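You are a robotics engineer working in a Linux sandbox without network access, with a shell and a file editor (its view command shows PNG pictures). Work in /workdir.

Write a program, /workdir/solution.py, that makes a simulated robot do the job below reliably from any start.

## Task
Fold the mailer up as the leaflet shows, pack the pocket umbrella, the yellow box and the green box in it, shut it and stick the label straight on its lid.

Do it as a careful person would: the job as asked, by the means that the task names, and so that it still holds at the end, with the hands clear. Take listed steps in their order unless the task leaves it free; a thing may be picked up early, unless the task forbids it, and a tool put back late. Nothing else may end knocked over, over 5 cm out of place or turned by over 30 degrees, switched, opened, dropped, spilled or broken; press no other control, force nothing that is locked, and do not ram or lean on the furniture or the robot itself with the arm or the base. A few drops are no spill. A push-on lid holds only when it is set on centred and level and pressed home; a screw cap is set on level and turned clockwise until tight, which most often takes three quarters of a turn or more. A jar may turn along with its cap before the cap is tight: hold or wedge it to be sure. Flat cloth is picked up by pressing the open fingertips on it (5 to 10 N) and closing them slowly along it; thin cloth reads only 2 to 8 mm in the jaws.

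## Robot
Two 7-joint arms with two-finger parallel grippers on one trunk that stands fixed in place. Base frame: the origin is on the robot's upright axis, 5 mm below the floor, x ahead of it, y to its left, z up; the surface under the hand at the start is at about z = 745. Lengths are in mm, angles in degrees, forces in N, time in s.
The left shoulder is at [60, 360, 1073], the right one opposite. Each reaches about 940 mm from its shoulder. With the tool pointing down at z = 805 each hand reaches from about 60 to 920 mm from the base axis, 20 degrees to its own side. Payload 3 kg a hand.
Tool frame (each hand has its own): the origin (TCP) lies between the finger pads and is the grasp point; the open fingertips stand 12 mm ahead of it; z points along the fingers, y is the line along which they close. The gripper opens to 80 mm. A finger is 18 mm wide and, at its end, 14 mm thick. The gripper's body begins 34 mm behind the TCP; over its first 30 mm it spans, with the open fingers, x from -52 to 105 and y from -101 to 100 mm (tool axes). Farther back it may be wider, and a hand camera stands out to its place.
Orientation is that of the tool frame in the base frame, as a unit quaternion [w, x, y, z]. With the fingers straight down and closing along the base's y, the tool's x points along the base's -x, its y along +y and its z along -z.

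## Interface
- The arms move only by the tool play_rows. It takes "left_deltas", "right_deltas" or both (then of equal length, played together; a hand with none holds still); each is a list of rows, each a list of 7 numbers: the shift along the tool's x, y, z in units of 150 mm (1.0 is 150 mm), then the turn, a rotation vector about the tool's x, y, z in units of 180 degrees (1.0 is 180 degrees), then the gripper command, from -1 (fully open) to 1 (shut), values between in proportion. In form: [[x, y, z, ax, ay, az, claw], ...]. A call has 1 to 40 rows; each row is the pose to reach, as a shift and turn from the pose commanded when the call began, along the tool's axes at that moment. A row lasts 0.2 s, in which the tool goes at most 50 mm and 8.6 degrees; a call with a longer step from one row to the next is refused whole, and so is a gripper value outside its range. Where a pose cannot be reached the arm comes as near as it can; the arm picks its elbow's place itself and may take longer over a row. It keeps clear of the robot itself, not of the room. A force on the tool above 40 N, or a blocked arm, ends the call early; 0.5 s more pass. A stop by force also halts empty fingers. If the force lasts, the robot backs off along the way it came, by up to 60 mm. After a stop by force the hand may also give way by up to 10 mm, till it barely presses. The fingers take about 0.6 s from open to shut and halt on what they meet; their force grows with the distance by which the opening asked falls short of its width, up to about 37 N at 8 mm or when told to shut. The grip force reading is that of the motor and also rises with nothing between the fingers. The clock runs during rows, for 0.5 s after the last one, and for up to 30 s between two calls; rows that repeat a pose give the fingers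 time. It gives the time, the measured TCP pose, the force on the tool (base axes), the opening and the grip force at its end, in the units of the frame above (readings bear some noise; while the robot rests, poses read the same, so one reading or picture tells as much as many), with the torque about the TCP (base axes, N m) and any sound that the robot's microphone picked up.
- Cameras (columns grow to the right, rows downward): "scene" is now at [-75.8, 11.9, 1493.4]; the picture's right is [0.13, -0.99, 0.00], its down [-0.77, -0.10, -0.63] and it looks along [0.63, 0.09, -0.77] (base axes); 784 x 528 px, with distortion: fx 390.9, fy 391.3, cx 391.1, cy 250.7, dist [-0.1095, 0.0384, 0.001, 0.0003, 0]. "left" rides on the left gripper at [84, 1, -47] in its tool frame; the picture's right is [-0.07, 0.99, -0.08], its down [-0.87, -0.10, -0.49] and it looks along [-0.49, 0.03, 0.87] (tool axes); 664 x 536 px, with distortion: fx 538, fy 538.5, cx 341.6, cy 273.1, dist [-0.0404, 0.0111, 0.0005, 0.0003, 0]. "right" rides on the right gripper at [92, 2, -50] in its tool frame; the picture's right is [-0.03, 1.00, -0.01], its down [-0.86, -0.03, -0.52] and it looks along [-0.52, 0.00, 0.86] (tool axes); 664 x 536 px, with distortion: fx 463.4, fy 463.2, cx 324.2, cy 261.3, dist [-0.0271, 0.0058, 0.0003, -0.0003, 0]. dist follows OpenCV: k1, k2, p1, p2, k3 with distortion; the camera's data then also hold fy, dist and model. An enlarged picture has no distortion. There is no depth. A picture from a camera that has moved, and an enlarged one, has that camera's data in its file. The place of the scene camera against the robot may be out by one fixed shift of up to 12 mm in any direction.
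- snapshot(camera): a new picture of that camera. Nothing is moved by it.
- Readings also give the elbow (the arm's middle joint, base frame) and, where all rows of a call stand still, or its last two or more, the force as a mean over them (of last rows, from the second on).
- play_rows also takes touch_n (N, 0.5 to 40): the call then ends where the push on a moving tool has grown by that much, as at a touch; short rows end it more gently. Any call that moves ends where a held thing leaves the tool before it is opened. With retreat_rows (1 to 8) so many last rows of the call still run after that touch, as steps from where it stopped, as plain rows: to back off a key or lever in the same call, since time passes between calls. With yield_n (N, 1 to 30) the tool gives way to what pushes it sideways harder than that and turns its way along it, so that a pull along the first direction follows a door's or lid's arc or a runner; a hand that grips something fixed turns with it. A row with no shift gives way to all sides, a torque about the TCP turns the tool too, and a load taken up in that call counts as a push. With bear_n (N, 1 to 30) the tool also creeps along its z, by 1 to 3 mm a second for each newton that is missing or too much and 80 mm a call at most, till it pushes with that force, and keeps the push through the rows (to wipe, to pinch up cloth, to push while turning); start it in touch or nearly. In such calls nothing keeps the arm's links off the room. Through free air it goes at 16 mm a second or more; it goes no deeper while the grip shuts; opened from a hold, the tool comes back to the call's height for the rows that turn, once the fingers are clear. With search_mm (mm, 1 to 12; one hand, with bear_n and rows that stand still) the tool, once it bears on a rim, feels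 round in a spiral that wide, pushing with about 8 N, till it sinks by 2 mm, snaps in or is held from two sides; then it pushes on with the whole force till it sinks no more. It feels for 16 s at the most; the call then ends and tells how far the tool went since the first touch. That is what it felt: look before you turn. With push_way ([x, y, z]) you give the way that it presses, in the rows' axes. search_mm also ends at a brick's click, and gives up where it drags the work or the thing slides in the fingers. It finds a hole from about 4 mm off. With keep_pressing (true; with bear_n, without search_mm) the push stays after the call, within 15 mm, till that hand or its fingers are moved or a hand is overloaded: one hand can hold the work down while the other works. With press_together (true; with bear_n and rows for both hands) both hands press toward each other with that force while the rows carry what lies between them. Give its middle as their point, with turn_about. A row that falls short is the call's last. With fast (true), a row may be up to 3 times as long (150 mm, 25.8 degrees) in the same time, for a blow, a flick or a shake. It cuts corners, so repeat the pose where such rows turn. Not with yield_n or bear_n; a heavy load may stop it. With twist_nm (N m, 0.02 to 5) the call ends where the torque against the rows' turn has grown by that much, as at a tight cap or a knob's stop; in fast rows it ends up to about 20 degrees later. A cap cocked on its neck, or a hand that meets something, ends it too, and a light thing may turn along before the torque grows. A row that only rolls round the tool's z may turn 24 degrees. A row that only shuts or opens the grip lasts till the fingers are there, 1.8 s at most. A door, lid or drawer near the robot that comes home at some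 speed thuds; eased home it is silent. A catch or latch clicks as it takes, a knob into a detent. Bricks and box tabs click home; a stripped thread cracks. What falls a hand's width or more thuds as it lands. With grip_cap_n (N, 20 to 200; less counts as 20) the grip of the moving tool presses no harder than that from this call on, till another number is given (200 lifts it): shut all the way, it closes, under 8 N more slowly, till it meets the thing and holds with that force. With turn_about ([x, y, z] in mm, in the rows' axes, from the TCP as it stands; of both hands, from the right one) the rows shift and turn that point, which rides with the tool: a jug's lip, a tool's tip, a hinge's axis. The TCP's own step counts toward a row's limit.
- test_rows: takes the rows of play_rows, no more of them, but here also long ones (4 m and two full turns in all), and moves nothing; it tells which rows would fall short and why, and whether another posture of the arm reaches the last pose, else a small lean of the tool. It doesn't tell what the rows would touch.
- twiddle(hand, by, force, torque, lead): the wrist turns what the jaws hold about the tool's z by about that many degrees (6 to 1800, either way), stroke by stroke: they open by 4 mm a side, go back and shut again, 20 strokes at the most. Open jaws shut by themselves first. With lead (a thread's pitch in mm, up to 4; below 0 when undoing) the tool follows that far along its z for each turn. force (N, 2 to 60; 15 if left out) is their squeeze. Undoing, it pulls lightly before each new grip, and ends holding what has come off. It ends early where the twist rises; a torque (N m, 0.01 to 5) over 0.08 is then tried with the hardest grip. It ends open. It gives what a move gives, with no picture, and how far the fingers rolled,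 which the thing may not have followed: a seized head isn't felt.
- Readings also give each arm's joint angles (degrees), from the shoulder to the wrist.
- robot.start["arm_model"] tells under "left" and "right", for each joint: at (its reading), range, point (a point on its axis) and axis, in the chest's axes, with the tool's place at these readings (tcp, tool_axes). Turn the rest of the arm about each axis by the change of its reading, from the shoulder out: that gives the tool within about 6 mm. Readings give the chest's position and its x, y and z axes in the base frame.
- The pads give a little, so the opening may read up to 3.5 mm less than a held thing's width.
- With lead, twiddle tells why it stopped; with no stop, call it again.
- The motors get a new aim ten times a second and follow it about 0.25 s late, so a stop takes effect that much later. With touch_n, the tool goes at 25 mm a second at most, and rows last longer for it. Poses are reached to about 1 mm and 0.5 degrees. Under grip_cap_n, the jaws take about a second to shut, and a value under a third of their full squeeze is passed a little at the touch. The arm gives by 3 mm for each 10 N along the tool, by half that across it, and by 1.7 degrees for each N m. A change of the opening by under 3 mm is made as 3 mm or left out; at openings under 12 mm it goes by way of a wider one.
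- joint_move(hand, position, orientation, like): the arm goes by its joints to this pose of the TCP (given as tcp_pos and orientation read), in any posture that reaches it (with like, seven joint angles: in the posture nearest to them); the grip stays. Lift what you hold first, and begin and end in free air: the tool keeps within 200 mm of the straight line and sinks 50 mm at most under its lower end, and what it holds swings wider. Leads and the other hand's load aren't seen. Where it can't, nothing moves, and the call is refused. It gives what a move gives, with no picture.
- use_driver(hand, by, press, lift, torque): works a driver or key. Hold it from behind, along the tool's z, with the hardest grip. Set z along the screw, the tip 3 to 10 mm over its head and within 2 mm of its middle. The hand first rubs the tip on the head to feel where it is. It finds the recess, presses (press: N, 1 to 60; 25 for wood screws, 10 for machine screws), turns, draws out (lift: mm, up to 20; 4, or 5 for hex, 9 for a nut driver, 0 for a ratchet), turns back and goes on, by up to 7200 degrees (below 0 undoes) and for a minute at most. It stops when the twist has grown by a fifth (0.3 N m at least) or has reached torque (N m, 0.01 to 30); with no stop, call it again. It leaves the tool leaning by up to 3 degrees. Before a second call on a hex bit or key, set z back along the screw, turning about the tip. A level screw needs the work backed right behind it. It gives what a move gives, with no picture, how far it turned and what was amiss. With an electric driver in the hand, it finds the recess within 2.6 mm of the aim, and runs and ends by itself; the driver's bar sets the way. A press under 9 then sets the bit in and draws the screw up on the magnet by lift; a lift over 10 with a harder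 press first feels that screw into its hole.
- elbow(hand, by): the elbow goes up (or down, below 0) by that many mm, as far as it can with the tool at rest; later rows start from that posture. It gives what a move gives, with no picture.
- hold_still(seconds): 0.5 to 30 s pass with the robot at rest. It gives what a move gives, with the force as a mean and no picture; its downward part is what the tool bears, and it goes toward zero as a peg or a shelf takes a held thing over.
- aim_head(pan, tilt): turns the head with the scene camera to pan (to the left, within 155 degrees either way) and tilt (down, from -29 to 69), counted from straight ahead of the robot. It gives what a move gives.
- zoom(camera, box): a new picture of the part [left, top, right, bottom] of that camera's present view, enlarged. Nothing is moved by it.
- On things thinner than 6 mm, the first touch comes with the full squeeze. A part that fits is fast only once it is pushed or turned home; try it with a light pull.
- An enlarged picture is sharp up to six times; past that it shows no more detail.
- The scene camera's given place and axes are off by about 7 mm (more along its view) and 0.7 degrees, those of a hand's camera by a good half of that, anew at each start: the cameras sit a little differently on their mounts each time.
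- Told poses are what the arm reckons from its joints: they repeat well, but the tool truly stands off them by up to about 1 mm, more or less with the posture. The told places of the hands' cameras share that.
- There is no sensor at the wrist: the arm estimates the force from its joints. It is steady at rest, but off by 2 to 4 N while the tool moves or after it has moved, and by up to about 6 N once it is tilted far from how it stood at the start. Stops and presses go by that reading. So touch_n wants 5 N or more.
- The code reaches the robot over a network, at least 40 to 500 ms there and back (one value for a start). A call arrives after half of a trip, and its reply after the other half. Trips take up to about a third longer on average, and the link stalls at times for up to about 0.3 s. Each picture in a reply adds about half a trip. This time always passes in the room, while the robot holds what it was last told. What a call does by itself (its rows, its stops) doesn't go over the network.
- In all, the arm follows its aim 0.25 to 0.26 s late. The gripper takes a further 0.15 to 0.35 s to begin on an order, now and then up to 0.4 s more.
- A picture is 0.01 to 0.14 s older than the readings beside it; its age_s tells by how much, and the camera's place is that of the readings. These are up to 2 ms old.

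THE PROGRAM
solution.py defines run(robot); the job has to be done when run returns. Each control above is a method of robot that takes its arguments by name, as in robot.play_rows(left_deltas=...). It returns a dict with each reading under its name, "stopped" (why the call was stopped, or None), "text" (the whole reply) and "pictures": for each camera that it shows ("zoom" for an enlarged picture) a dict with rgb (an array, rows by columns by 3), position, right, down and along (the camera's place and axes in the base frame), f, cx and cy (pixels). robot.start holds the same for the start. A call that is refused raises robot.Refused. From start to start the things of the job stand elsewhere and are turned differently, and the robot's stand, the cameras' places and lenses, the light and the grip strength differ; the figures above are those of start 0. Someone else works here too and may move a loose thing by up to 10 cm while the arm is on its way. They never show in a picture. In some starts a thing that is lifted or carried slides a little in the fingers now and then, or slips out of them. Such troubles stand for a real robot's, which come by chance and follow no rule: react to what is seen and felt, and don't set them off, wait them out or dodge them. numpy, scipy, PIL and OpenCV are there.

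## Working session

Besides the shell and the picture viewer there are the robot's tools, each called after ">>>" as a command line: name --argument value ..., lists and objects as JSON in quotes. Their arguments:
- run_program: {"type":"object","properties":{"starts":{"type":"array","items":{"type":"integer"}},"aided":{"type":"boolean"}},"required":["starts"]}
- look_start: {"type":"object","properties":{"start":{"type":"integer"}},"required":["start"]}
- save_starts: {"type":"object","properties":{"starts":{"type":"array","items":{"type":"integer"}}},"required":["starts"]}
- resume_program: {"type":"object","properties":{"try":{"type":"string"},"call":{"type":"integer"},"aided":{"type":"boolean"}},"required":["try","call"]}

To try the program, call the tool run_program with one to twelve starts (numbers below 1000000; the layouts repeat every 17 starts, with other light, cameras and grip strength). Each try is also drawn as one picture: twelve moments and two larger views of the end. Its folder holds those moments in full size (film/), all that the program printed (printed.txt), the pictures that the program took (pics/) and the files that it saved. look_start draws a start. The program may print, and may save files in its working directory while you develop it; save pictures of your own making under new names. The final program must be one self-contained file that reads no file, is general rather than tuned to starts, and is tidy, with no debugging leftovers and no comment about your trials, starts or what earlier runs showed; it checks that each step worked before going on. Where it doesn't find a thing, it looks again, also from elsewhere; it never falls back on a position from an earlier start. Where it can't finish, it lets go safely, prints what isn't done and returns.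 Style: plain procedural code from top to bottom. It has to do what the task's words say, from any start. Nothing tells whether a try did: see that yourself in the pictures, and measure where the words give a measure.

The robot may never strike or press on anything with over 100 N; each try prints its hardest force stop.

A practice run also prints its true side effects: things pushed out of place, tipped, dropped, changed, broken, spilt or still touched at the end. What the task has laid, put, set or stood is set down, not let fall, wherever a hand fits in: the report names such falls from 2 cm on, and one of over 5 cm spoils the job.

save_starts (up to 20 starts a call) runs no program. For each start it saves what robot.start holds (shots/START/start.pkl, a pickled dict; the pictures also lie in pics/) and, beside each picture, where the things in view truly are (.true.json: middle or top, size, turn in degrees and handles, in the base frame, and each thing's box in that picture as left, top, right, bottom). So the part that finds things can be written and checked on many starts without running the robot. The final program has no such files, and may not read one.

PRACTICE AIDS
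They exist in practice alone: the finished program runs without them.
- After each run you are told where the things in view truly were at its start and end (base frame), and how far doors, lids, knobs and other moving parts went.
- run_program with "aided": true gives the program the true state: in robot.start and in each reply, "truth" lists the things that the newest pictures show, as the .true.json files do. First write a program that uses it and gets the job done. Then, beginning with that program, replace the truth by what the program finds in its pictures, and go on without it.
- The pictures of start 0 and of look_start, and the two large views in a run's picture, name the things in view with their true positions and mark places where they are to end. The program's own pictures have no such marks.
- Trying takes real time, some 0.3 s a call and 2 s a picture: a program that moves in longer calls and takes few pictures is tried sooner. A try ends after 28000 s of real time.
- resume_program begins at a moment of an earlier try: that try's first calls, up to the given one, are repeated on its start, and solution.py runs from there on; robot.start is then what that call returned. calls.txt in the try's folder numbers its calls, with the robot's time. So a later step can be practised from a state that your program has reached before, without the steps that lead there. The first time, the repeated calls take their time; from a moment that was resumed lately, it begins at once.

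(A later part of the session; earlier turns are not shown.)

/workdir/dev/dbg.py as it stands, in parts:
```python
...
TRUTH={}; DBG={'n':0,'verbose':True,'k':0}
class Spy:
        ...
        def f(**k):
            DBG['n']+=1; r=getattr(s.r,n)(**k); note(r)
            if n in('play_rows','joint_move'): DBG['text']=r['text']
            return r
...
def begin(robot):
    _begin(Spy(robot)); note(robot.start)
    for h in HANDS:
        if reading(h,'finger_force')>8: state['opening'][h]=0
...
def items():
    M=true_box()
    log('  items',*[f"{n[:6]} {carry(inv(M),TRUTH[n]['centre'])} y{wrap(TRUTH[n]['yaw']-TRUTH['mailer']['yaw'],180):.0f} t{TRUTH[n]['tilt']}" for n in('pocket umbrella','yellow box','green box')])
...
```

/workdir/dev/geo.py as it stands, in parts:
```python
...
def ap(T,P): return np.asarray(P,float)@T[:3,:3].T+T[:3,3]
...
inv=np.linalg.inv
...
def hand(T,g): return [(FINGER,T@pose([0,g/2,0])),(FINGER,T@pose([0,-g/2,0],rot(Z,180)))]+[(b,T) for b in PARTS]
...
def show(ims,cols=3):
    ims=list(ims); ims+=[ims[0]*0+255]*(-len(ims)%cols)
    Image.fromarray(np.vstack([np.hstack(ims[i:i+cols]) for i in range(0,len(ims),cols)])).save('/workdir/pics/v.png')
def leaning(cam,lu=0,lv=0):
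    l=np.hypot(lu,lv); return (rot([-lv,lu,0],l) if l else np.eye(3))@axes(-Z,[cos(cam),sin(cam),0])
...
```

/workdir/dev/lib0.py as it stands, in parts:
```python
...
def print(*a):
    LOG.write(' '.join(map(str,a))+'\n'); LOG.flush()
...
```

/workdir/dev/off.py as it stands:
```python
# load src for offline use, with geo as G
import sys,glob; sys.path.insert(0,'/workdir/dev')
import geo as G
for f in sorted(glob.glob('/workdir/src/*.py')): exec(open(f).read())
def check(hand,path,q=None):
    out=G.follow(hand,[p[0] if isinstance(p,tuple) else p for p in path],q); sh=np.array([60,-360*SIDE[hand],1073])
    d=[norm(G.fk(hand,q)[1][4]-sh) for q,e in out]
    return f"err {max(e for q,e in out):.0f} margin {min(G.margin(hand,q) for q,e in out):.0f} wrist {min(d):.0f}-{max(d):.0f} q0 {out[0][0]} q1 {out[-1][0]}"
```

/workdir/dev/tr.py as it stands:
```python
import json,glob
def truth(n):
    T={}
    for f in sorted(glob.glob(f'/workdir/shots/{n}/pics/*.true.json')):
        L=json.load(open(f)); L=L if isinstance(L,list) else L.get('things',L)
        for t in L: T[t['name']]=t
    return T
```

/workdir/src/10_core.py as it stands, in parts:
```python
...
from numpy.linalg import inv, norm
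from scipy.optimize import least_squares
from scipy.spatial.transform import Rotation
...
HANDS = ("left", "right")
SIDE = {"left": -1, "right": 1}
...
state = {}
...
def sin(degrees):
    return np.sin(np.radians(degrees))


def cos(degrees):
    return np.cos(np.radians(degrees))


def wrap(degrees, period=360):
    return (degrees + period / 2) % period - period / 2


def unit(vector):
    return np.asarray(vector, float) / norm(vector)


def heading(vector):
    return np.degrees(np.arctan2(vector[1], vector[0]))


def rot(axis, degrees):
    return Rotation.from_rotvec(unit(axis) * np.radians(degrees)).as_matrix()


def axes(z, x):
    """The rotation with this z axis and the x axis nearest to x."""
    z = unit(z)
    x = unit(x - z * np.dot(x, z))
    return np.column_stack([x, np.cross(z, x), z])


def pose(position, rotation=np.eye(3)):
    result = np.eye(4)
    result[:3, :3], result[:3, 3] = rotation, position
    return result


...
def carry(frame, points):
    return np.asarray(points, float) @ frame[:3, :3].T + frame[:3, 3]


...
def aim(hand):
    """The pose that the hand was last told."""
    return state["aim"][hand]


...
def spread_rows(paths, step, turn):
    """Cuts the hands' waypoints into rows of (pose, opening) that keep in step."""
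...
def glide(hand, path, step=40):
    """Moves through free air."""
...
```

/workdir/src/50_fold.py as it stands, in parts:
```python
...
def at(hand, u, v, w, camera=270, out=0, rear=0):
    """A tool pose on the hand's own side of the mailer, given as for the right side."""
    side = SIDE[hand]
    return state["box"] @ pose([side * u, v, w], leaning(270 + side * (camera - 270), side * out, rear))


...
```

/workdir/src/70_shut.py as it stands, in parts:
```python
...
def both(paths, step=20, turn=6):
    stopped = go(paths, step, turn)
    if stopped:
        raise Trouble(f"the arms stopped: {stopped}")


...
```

```bash
cd /workdir; dev/lg 079; dev/lg 080
```

```text
/workdir/runs/080_start3 /workdir/runs/080_start8
6 20 8 [0, 0, 0] 30 -> [-3.2 -0.2  0. ] 1.0 F [0.6 0.8 4. ] [-0.3 -0.8  3.1] z -1.2
6 20 8 [0, 0, 0] -30 -> [-0.8  5.2  0. ] -1.0 F [0.8 0.5 4.1] [-0.2 -0.3  4. ] z -1.3
6 20 8 [40, 0, 0] 0 -> [14. -1.  0.] 0.0 F [-2.3  0.9  5. ] [-5.8  1.2  7.3] z -1.9
6 20 8 [-40, 0, 0] 0 -> [-16.   0.   0.] 0.0 F [-1.4  1.   5.1] [1.8 0.8 5.5] z -1.9
12 20 8 [0, 0, 0] 30 -> [-7.4  1.5  0. ] 2.0 F [-0.2  2.6  9.8] [3.  0.6 7.2] z -4.3
12 20 8 [0, 0, 0] -30 -> [-3.8  9.2  0. ] -1.0 F [-2.1  1.4 10.4] [-0.8  0.5  9.5] z -4.1
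 #46 run l e[36.2  0.1] F[-1  1  2] g80.1[ 30  35  11 125 -18  20  12] stopped in row 2 (left hand): the force on the tool passed its limit at 40 N (th 
12 20 8 [40, 0, 0] 0 -> [ 2.2 -0.8  0. ] -1.0 F [-1.7  1.2 11.7] [-0.9  0.8  2.3] z -5.3
12 20 8 [-40, 0, 0] 0 -> [-22.2   0.8   0. ] 1.0 F [-0.1  0.7 10.4] [3.1 0.3 7. ] z -4.1
6 8 3 [0, 0, 0] 30 -> [-3.4  0.5  0. ] 2.0 F [-0.4  1.1  4.3] [-1.1  1.3  5.8] z -1.4
6 8 3 [0, 0, 0] -30 -> [-2.6  3.5  0. ] -2.0 F [-0.9 -0.4  4.2] [-0.7  0.8  4.7] z -1.4
6 8 3 [40, 0, 0] 0 -> [22.2 -1.8  0. ] -1.0 F [-1.1  1.3  6.1] [-1.9  0.4  5.9] z -2.4
6 8 3 [-40, 0, 0] 0 -> [-12.2  -0.2   0. ] 1.0 F [-1.8  0.6  3.9] [2.6 0.4 3.8] z -1.2
 #86 run l e[ 9.7 22.4] F[-1  2  1] g80.1[ 33  34   9 128 -16  18  19] stopped in row 3 (left hand): the force on the tool passed its limit at 40 N (th 
20 40 8 [0, 0, 0] 30 -> [-1.  0.  0.] 0.0 F [-2.8  1.4 21. ] [-1.3  1.7  0.8] z -8.9
20 40 8 [0, 0, 0] -30 -> [-1.6  5.5  0. ] -2.0 F [-0.9  1.4 17.6] [ 1.7 -2.3 17.1] z -8.6
 #102 run l e[19.3  0.2] F[0 0 2] g80.1[ 29  35  11 125 -18  20  11] stopped in row 2 (left hand): the force on the tool passed its limit at 44 N (th 
20 40 8 [40, 0, 0] 0 -> [19. -2.  0.] 0.0 F [-1.1  0.1 17.4] [-0.2  0.5  1.5] z -8.7
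 #110 run l e[23.1  0.6] F[0 0 1] g80.1[ 32  33  10 129 -18  17  13] stopped in row 2 (left hand): the force on the tool passed its limit at 40 N (th 
20 40 8 [-40, 0, 0] 0 -> [-18.   0.   0.] 0.0 F [-0.1  0.4 17.1] [-0.2  0.5  1.1] z -8.4
4 20 8 [0, 0, 0] 30 -> [-5.4  1.5  0. ] 2.0 F [0.1 0.2 1.8] [1.2 2.  3.9] z -0.9
4 20 8 [0, 0, 0] -30 -> [-2.6  4.5  0. ] -2.0 F [-1.2  0.   3.4] [-0.2  1.4  5.2] z -0.9
4 20 8 [40, 0, 0] 0 -> [4. 0. 0.] 0.0 F [ 0.7 -0.1  2.6] [0.  1.  3.3] z -0.2
4 20 8 [-40, 0, 0] 0 -> [-11.   0.   0.] 0.0 F [-0.9  0.9  4. ] [ 1.7 -0.1  3.2] z -0.8ls: cannot access '/workdir/runs/079*': No such file or directory
cut: /log.txt: No such file or directory
cut: /workdir/runs/080_start3: Is a directory
```

```bash
cd /workdir/dev
cat > lg <<'E'
#!/bin/bash
n=$1; [ -z "$n" ] && n=$(ls /workdir/runs | sort | tail -1 | cut -d_ -f1)
for d in /workdir/runs/$n*; do echo $d; cut -c1-${W:-330} $d/log.txt | grep -E "${G:-.}" | tail -${T:-400}; done
E
cat > dry.py <<'E'
exec(open('/workdir/dev/off.py').read())
REC=[]; PH=['']
def go(paths,step=30,turn=6,**o):
    paths={h:p if isinstance(p,list) else [p] for h,p in paths.items()}
    rows=spread_rows(paths,25,8)
    for h in rows:
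        for T,g in rows[h][:-1]: REC.append((PH[0],h,T,g))
        state['aim'][h],state['opening'][h]=rows[h][-1]
    state['clicks']+=1
def measured(h): return aim(h)
def reading(h,n): return np.array([0,0,14.]) if 'wrist' in n else 5.
def see(*a,**k): pass
log=angles=see
def true_box(): return state['box']
def swing(h,g,like): state['aim'][h]=g
state.update(box=np.eye(4),clicks=0,opening={h:80 for h in HANDS})
state['aim']={h:at(h,230,-60,200) for h in HANDS}
def do(f,*a): PH[0]=f.__name__+''.join(str(x)[0] for x in a); f(*a)
E
cat > t14.py <<'E'
exec(open('dry.py').read())
do(raise_walls);do(fold_ears,'right');do(crease_door,'right');do(take_front_wall,'right');do(leave_front_wall,'right');do(hold_ears,'right');do(roll_side,'right');do(lock_side,'right')
do(hold_tray,'right');do(leave_tray,'right');do(crease_flap,-27);do(crease_wings,-27);do(lower_by_wings,-25);do(tuck_flap)
ims=[]
for ph in dict.fromkeys(r[0] for r in REC):
    H=np.full((130,200),300.)
    for p,h,T,g in REC:
        if p!=ph: continue
        P=np.vstack([G.ap(t,b.s) for b,t in G.hand(T,g)]); i=np.clip((330-P[:,1])/5,0,129).astype(int); j=np.clip((P[:,0]+500)/5,0,199).astype(int)
        np.minimum.at(H,(i,j),P[:,2])
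    im=np.full(H.shape+(3,),255,'u1'); im[H<299]=(225,225,225); im[H<150]=(190,190,255); im[H<88]=(255,170,0); im[H<36]=(220,0,0)
    im=cv2.resize(im,None,fx=2,fy=2,interpolation=0)
    for u in range(-400,401,100):
        for v in range(-300,301,100): cv2.circle(im,(int((u+500)*.4),int((330-v)*.4)),2 if u==v==0 else 1,(0,0,0),-1)
    cv2.putText(im,ph,(4,14),0,.5,(0,0,0)); ims.append(im)
G.show(ims,4)
E
python3 t14.py
```

```text
(no output)
```

View /workdir/pics/v.png

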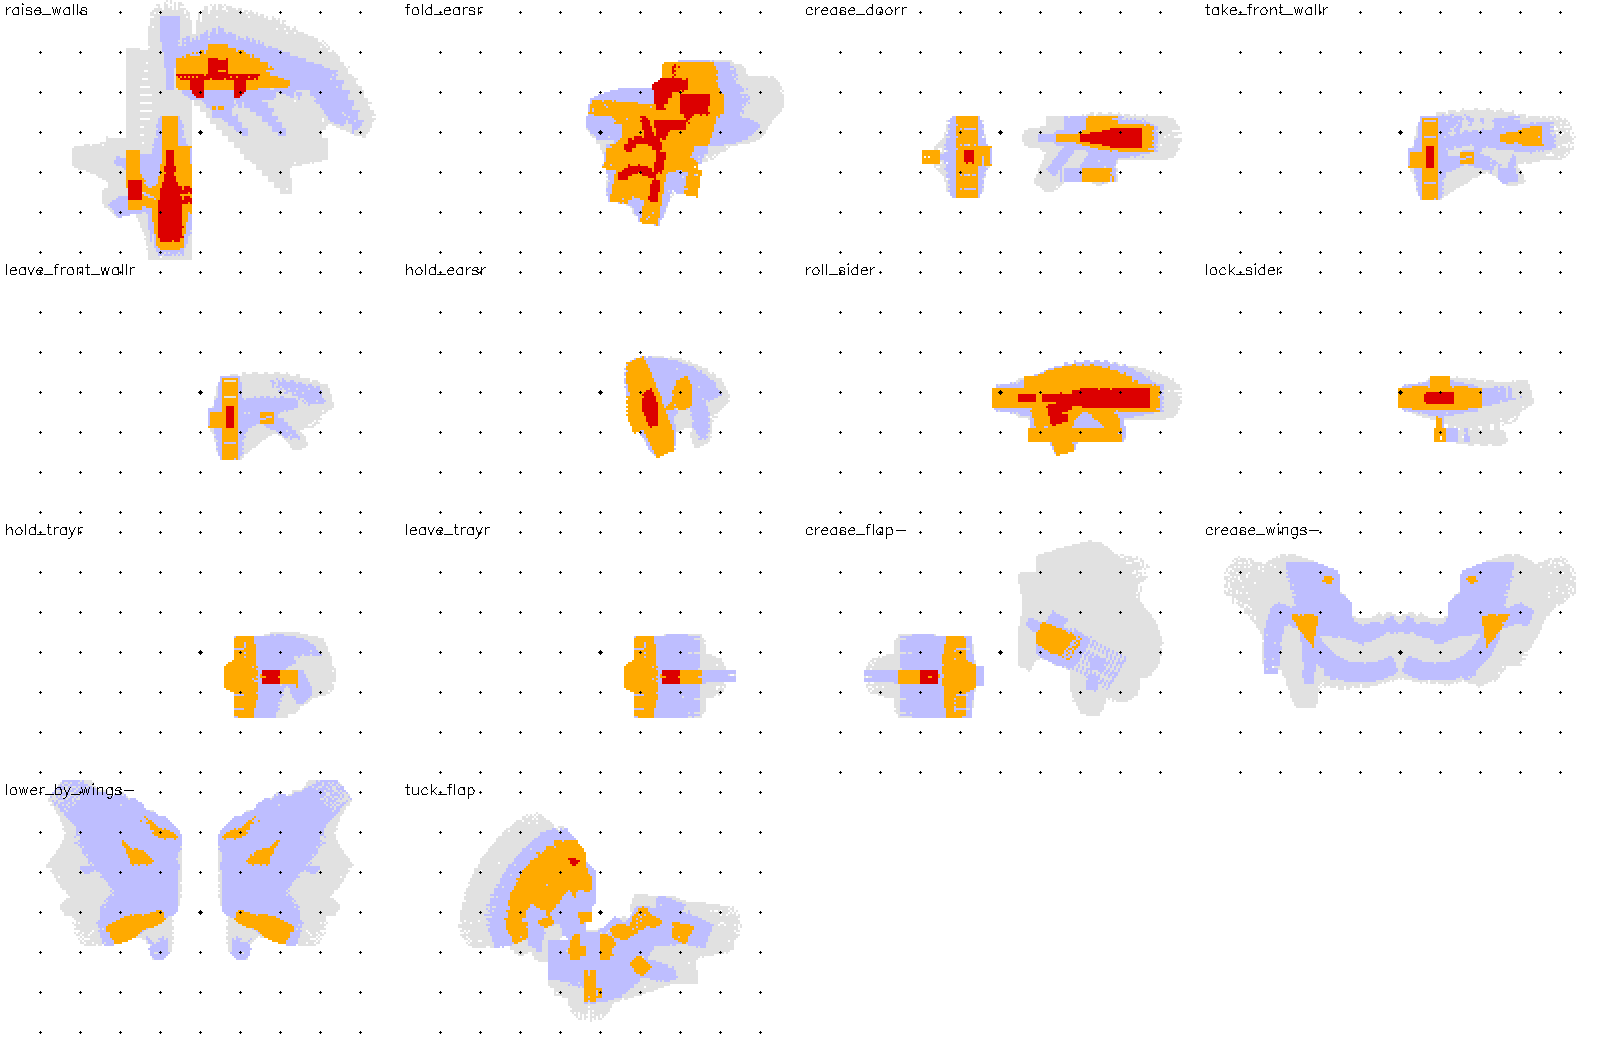

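>>> save_starts --starts '[34,35,36,37,38,39,40,41,42,43,44,45,46,47,48,49,50,51,52,53]'

```text
shots/34: start.pkl, pics/000_scene.true.json, pics/000_right.true.json, pics/000_left.true.json
shots/35: start.pkl, pics/000_scene.true.json, pics/000_right.true.json, pics/000_left.true.json
shots/36: start.pkl, pics/000_scene.true.json, pics/000_right.true.json, pics/000_left.true.json
shots/37: start.pkl, pics/000_scene.true.json, pics/000_right.true.json, pics/000_left.true.json
shots/38: start.pkl, pics/000_scene.true.json, pics/000_right.true.json, pics/000_left.true.json
shots/39: start.pkl, pics/000_scene.true.json, pics/000_right.true.json, pics/000_left.true.json
shots/40: start.pkl, pics/000_scene.true.json, pics/000_right.true.json, pics/000_left.true.json
shots/41: start.pkl, pics/000_scene.true.json, pics/000_right.true.json, pics/000_left.true.json
shots/42: start.pkl, pics/000_scene.true.json, pics/000_right.true.json, pics/000_left.true.json
shots/43: start.pkl, pics/000_scene.true.json, pics/000_right.true.json, pics/000_left.true.json
shots/44: start.pkl, pics/000_scene.true.json, pics/000_right.true.json, pics/000_left.true.json
shots/45: start.pkl, pics/000_scene.true.json, pics/000_right.true.json, pics/000_left.true.json
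shots/46: start.pkl, pics/000_scene.true.json, pics/000_right.true.json, pics/000_left.true.json
shots/47: start.pkl, pics/000_scene.true.json, pics/000_right.true.json, pics/000_left.true.json
shots/48: start.pkl, pics/000_scene.true.json, pics/000_right.true.json, pics/000_left.true.json
shots/49: start.pkl, pics/000_scene.true.json, pics/000_right.true.json, pics/000_left.true.json
shots/50: start.pkl, pics/000_scene.true.json, pics/000_right.true.json, pics/000_left.true.json
shots/51: start.pkl, pics/000_scene.true.json, pics/000_right.true.json, pics/000_left.true.json
shots/52: start.pkl, pics/000_scene.true.json, pics/000_right.true.json, pics/000_left.true.json
shots/53: start.pkl, pics/000_scene.true.json, pics/000_right.true.json, pics/000_left.true.json
```

>>> save_starts --starts '[54,55,56,57,58,59,60,61,62,63,64,65,66,67,68,69,70,71,72,73]'

```text
shots/54: start.pkl, pics/000_scene.true.json, pics/000_right.true.json, pics/000_left.true.json
shots/55: start.pkl, pics/000_scene.true.json, pics/000_right.true.json, pics/000_left.true.json
shots/56: start.pkl, pics/000_scene.true.json, pics/000_right.true.json, pics/000_left.true.json
shots/57: start.pkl, pics/000_scene.true.json, pics/000_right.true.json, pics/000_left.true.json
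shots/58: start.pkl, pics/000_scene.true.json, pics/000_right.true.json, pics/000_left.true.json
shots/59: start.pkl, pics/000_scene.true.json, pics/000_right.true.json, pics/000_left.true.json
shots/60: start.pkl, pics/000_scene.true.json, pics/000_right.true.json, pics/000_left.true.json
shots/61: start.pkl, pics/000_scene.true.json, pics/000_right.true.json, pics/000_left.true.json
shots/62: start.pkl, pics/000_scene.true.json, pics/000_right.true.json, pics/000_left.true.json
shots/63: start.pkl, pics/000_scene.true.json, pics/000_right.true.json, pics/000_left.true.json
shots/64: start.pkl, pics/000_scene.true.json, pics/000_right.true.json, pics/000_left.true.json
shots/65: start.pkl, pics/000_scene.true.json, pics/000_right.true.json, pics/000_left.true.json
shots/66: start.pkl, pics/000_scene.true.json, pics/000_right.true.json, pics/000_left.true.json
shots/67: start.pkl, pics/000_scene.true.json, pics/000_right.true.json, pics/000_left.true.json
shots/68: start.pkl, pics/000_scene.true.json, pics/000_right.true.json, pics/000_left.true.json
shots/69: start.pkl, pics/000_scene.true.json, pics/000_right.true.json, pics/000_left.true.json
shots/70: start.pkl, pics/000_scene.true.json, pics/000_right.true.json, pics/000_left.true.json
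shots/71: start.pkl, pics/000_scene.true.json, pics/000_right.true.json, pics/000_left.true.json
shots/72: start.pkl, pics/000_scene.true.json, pics/000_right.true.json, pics/000_left.true.json
shots/73: start.pkl, pics/000_scene.true.json, pics/000_right.true.json, pics/000_left.true.json
```

```bash
cd /workdir/dev
python3 - <<'E'
from PIL import Image
ns=[0,34,51,68,13,47,64,12,46,63,4,38]
W=Image.new('RGB',(1600,3*270))
for k,n in enumerate(ns): W.paste(Image.open(f'../shots/{n}/pics/000_scene.png').crop((170,90,650,414)).resize((400,270),Image.LANCZOS),(400*(k%4),270*(k//4)))
W.save('../pics/v.png')
E
```

```text
(no output)
```

View /workdir/pics/v.png

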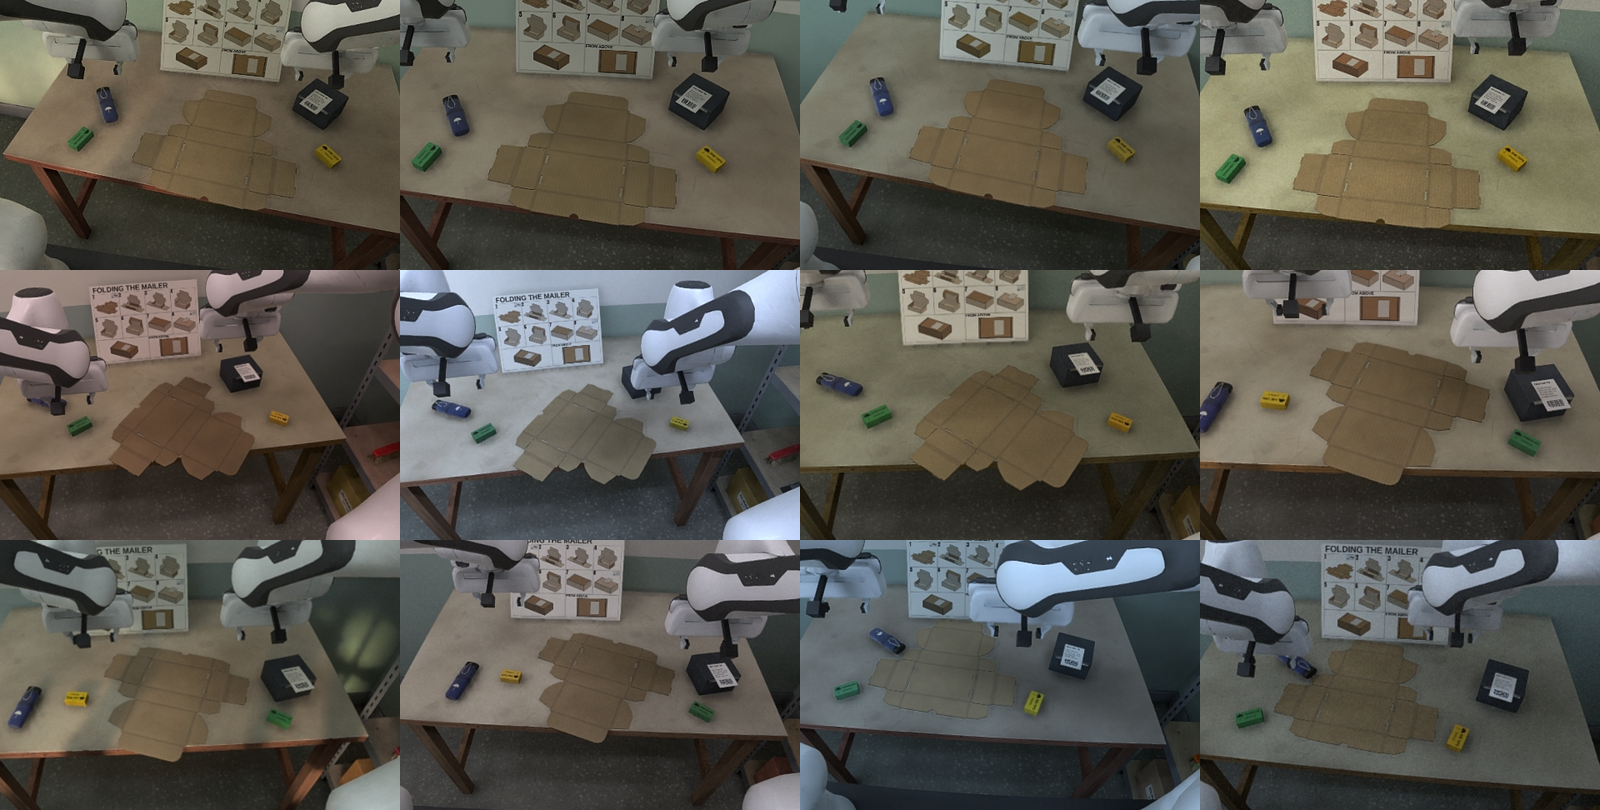

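```bash
cd /workdir; cat > src/20_camera.py <<'E'


# ---------------------------------------------------------------- pictures

def view_of(picture, camera):
    """A picture with its camera's pose, corrected as far as the camera is calibrated."""
    told = pose(picture["position"], axes(picture["along"], np.array(picture["right"], float)))
    distortion = picture.get("dist")
    return {"camera": camera, "told": told, "pose": told @ state["mount"][camera],
            "focal": np.array([picture["f"], picture.get("fy") or picture["f"]]),
            "centre": np.array([picture["cx"], picture["cy"]]),
            "distortion": np.zeros(5) if distortion is None else np.array(distortion, float),
            "tone": np.log(picture["rgb"].astype(np.float32) + 6)}


def look(camera):
    return view_of(state["robot"].snapshot(camera=camera)["pictures"][camera], camera)


def look_at(place, radius):
    """An enlarged picture of the scene camera."""
    whole = dict(state["scene"], pose=state["scene"]["told"] @ state["mount"]["scene"])
    size = np.array(whole["tone"].shape[1::-1])
    half = np.minimum(whole["focal"] * radius / carry(inv(whole["pose"]), place)[2] * [1.2, 1], size / 2 - 1)
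    middle = np.clip(project(whole, place), half, size - 1 - half)
    box = [int(edge) for edge in np.r_[middle - half, middle + half]]
    return view_of(state["robot"].zoom(camera="scene", box=box)["pictures"]["zoom"], "scene")


def project(view, points):
    local = carry(inv(view["pose"]), points)
    x, y = np.moveaxis(np.clip(local[..., :2] / np.maximum(local[..., 2:], 1), -2, 2), -1, 0)
    k1, k2, p1, p2, k3 = view["distortion"]
    square = np.minimum(x * x + y * y, 2.5)
    radial = 1 + square * (k1 + square * (k2 + square * k3))
    bent = [x * radial + 2 * p1 * x * y + p2 * (square + 2 * x * x), y * radial + 2 * p2 * x * y + p1 * (square + 2 * y * y)]
    return np.stack(bent, -1) * view["focal"] + view["centre"]


def on_level(view, pixels, height):
    """Where the pixels' rays meet a level plane."""
    flat = (np.reshape(pixels, (-1, 1, 2)) - view["centre"]) / view["focal"]
    flat = cv2.undistortPoints(flat, np.eye(3), view["distortion"])[:, 0]
    rays = np.c_[flat, np.ones(len(flat))] @ view["pose"][:3, :3].T
    eye = view["pose"][:3, 3]
    return eye + rays * (height - eye[2]) / np.minimum(rays[:, 2:], -0.01)


def in_picture(view, pixels, border=2):
    return np.all((pixels >= border) & (pixels < np.array(view["tone"].shape[1::-1]) - 1 - border), -1)


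def sample(view, image, points):
    """The image's values at a grid of points in space, and whether the picture holds them."""
    pixels = project(view, points).astype(np.float32)
    return cv2.remap(image, pixels, None, cv2.INTER_LINEAR, borderMode=cv2.BORDER_REPLICATE), in_picture(view, pixels)


def blurred(image, width):
    return cv2.GaussianBlur(image, (0, 0), width)


def warmth(view):
    """High on cardboard, low on the table, whatever the light."""
    return blurred(view["tone"] @ np.float32([0.7, 0.3, -1]), 0.8)


def brightness(view):
    return blurred(view["tone"].mean(2), 0.6)


def flat_pose(x, y, z, turn):
    return pose([x, y, z], rot(Z, turn))


def flat_numbers(frame):
    return np.r_[frame[:3, 3], heading(frame[:3, 0])]


def nudge(numbers):
    """A small motion: a shift and a rotation vector in degrees."""
    return pose(numbers[:3], Rotation.from_rotvec(np.radians(numbers[3:])).as_matrix())


def along_outline(corners, spacing, margin=0):
    """Points on an anticlockwise outline, and its outward normals there."""
    corners = np.c_[corners, np.zeros(len(corners))]
    points, normals = [], []
    for first, second in zip(corners, np.roll(corners, -1, 0)):
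        length = norm(second - first)
        count = int(round((length - 2 * margin) / spacing))
        for index in range(count):
            points.append(first + unit(second - first) * (length / 2 + spacing * (index - (count - 1) / 2)))
            normals.append(np.cross(unit(second - first), Z))
    return np.array(points), np.array(normals)


def find_edges(view, image, points, normals, reach):
    """Where the image falls most steeply along each normal: the pixels, and the size of each fall."""
    scale = np.median(norm(project(view, points + normals) - project(view, points), axis=1))
    count = int(2 * reach * scale) + 6
    offsets = np.arange(-count, count + 1) / (2 * scale)
    lines = points[:, None] + offsets[:, None] * normals[:, None]
    aside = np.cross(normals, unit(view["pose"][:3, 3] - points.mean(0)))[:, None] / scale
    values = np.mean([sample(view, image, lines + step * aside)[0] for step in (-2, -1, 0, 1, 2)], 0)
    falls = -gaussian_filter1d(values, 2, axis=1, order=1)[:, 4:-4] * 7
    rows, best = np.arange(len(points)), falls[:, 1:-1].argmax(1) + 1
    before, peak, after = (falls[rows, best + step] for step in (-1, 0, 1))
    shift = np.clip((after - before) / np.maximum(4 * peak - 2 * before - 2 * after, 1e-9), -1, 1)
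    pixels = project(view, points + normals * (offsets[best + 4] + shift / (2 * scale))[:, None])
    return pixels, peak * (peak > np.maximum(before, after)) * in_picture(view, pixels, 4)


def misfit(view, points, normals, pixels):
    """How far the pixels lie beyond the points along their normals, in mm."""
    start = project(view, points)
    outward = project(view, points + normals) - start
    return np.sum((pixels - start) * outward, 1) / np.maximum(np.sum(outward ** 2, 1), 1e-6)
E
cat > src/22_blank.py <<'E'


# ---------------------------------------------------------------- finding the blank and the table

HALF_BLANK = [(10.5, -120), (101, -120), (134, -117), (158.5, -103), (158.5, -63.5), (168, -60), (226, -57), (226, -46),
              (229, -44), (229, -22), (226, -20), (226, 20), (229, 22), (229, 44), (226, 46), (226, 57), (168, 60),
              (158.5, 63.5), (158.5, 103), (134, 117), (101, 121), (112, 128), (120, 135), (128, 145), (136, 158), (142, 172),
              (142, 216), (94, 233), (88.5, 239), (88.5, 270), (85.5, 280.5), (77.5, 288.5), (66.5, 291.5)]
BLANK = np.array(HALF_BLANK + [(-u, v) for u, v in HALF_BLANK[::-1]] + [(-6, -111.5), (6, -111.5)])
BLANK_MIDDLE = np.array([0, 45, 0])
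CARD = 3.0


def search_blank(view, height):
    """The blank's rough pose: where its outline agrees best with the picture's edges."""
    xs, ys = np.arange(100, 1100, 4.0), np.arange(-700, 700, 4.0)
    grid = np.stack(np.broadcast_arrays(xs[:, None], ys, height), -1)
    image, seen = sample(view, warmth(view), grid)
    slope = np.stack(np.gradient(blurred(image, 1.2)), -1) * seen[..., None]
    slope = (slope / np.hypot(norm(slope, axis=2), 0.02)[..., None]).astype(np.float32)
    points, normals = along_outline(BLANK, 6)
    found = []
    for turn in range(0, 360, 4):
        pattern = np.zeros((133, 133, 2), np.float32)
        cells = np.round((points - BLANK_MIDDLE) @ rot(Z, turn).T / 4).astype(int) + 66
        pattern[cells[:, 0], cells[:, 1]] = -(normals @ rot(Z, turn).T)[:, :2]
        _, score, _, (column, row) = cv2.minMaxLoc(cv2.matchTemplate(slope, pattern, cv2.TM_CCORR))
        found.append((score, xs[row + 66], ys[column + 66], height, turn))
    return flat_pose(*max(found)[1:]) @ pose(-BLANK_MIDDLE)


def blank_edges(view, frame, reach):
    """Points and normals of the blank's outline in its own frame, with the pixels where they show."""
    points, normals = along_outline(BLANK, 5, 1.5)
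    eye = carry(inv(frame), view["pose"][:3, 3])
    points[:, 2] = CARD * (np.sum((eye - points) * normals, 1) < 0)
    pixels, falls = find_edges(view, warmth(view), carry(frame, points), normals @ frame[:3, :3].T, reach)
    return points[falls > 0.04], normals[falls > 0.04], pixels[falls > 0.04]


def edge_misfit(view, frame, edges):
    points, normals, pixels = edges
    return misfit(view, carry(frame, points), normals @ frame[:3, :3].T, pixels)


def fit_blank(view, frame, freedom):
    """Fits the blank's pose within a freedom (mm and degrees). Gives the share of the outline that fits, too."""
    numbers = np.zeros(6)
    for reach in (14, 8, 4, 3):
        edges = blank_edges(view, frame @ nudge(numbers * freedom), reach)
        numbers = least_squares(lambda trial: np.r_[edge_misfit(view, frame @ nudge(trial * freedom), edges), trial],
                                numbers, loss="cauchy", f_scale=reach / 4).x
    frame = frame @ nudge(numbers * freedom)
    return frame, np.sum(abs(edge_misfit(view, frame, edges)) < 1.5) / len(along_outline(BLANK, 5, 1.5)[0])
E
sed -i 's/^from scipy.optimize import least_squares/from scipy.ndimage import gaussian_filter1d\nfrom scipy.optimize import least_squares/' src/10_core.py
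cat >> dev/off.py <<'E'
import pickle,time,os
from tr import truth
from PIL import Image
state['mount']={c:np.eye(4) for c in('scene','left','right')}
NS=sorted(int(d) for d in os.listdir('/workdir/shots'))
def shot(n): s=pickle.load(open(f'/workdir/shots/{n}/start.pkl','rb')); return {c:view_of(p,c) for c,p in s['pictures'].items()}
_T={}
def layout(n):
    if n%17 not in _T:
        _T[n%17]={}
        for m in NS:
            if m%17==n%17: _T[n%17].update(truth(m))
    return _T[n%17]
def tpose(t): return flat_pose(*t['centre'][:2],t['foot_top_z'][0],t['yaw'])
def rgb(view):
    x=np.exp(view['tone'])-6; return np.ascontiguousarray((255*np.clip(x/np.percentile(x,99),0,1)**.8).astype('u1'))
def tiles(ims,cols=4,w=400):
    ims=[cv2.resize(i,(w,int(i.shape[0]*w/i.shape[1])),interpolation=cv2.INTER_AREA) for i in ims]; h=max(i.shape[0] for i in ims)
    G.show([np.pad(i,((0,h-i.shape[0]),(0,0),(0,0))) for i in ims],cols)
np.set_printoptions(precision=1,suppress=True,linewidth=200)
E
cd dev; cat > t15.py <<'E'
exec(open('off.py').read())
t0=time.time(); R=[]
for n in NS:
    V=shot(n); M=tpose(truth(n)['mailer']); v=V['scene']
    B=search_blank(v,745); F,s=fit_blank(v,B,[20,20,20,1,1,5])
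    R.append(np.r_[n,(F-M)[:3,3],wrap(heading(F[:3,0])-heading(M[:3,0])),s*100,M[2,3]])
R=np.array(R); print(R[np.argsort(R[:,5])[:8]]); print(R[:,1:].mean(0),R[:,1:].std(0),abs(R[:,1:]).max(0),time.time()-t0); print(R[R[:,0]%17==0])
E
python3 t15.py
```

```text
[[  5.   -5.6   2.6  -3.9   0.   52.  733. ]
 [ 39.   -5.9  -3.    5.7  -0.4  57.2 733. ]
 [ 56.    0.4   1.1  -1.2   0.6  58.5 733. ]
 [ 48.   16.1  -2.7 -12.   -0.   58.8 747. ]
 [  1.   22.2  -9.1  -9.7  -0.8  59.8 741. ]
 [ 65.    4.4  -6.9  -2.2   1.   59.8 747. ]
 [  0.   -4.4  -6.8 -13.3   0.4  61.1 745. ]
 [ 13.   -6.6  -0.8   2.7   0.4  61.8 738. ]]
[  6.4   1.7  -1.1   0.3  71.8 741.5] [9.5 8.6 7.4 0.5 8.1 5.7] [ 27.   25.6  18.1   1.1  86.6 750. ] 30.47982668876648
[[  0.   -4.4  -6.8 -13.3   0.4  61.1 745. ]
 [ 17.   -2.7   5.6   9.3   0.3  63.4 745. ]
 [ 34.   -1.4  15.5   2.1   0.8  70.3 745. ]
 [ 51.   18.8   7.7  -6.1   0.9  69.  745. ]
 [ 68.    0.1  -5.6   1.9   1.   69.6 745. ]]
```

```bash
cd /workdir/dev; cat > e25.py <<'E'
def keep(name,view):
    v=dict(view); v['tone']=np.round(np.exp(v['tone'])-6).astype('u1'); pickle.dump((v,state['readings'],dict(TRUTH)),open(name+'.view','wb'))
def rest(hand): return pose([400,-520*SIDE[hand],1100],leaning(180+90*SIDE[hand]))
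def run(robot):
    begin(robot); DBG['verbose']=False; state['mount']={c:np.eye(4) for c in('scene','left','right')}
    both({h:rest(h) for h in HANDS},40,8)
    state['scene']=look('scene'); keep('scene',state['scene'])
    for h in HANDS: keep('rest_'+h,look(h)); log(reading(h,'joint angles'))
    B=search_blank(state['scene'],745); mid=carry(B,BLANK_MIDDLE)
    keep('cal_scene',look_at(mid,270))
    for n in('pocket umbrella','yellow box','green box','label'):
        if n in TRUTH: keep('zoom_'+n[:5],look_at(np.array(TRUTH[n]['centre']),120))
        else: log('not seen',n)
    for h in HANDS:
        s=SIDE[h]
        for k,t in enumerate((120,30,-60)):
            c=180+s*t
            glide(h,pose(mid+[100*cos(c)-40,100*sin(c)-60*s,280],leaning(c))); keep(f'cal_{h}{k}',look(h))
        for n in('pocket umbrella','yellow box','green box','label'):
            if n in TRUTH and (TRUTH[n]['centre'][1]-mid[1])*s<0:
                glide(h,pose(np.array(TRUTH[n]['centre'])+[0,0,130],leaning(180+s*45))); keep('near_'+n[:5],look(h))
        glide(h,rest(h))
E
./mk e25
```

```text
(no output)
```

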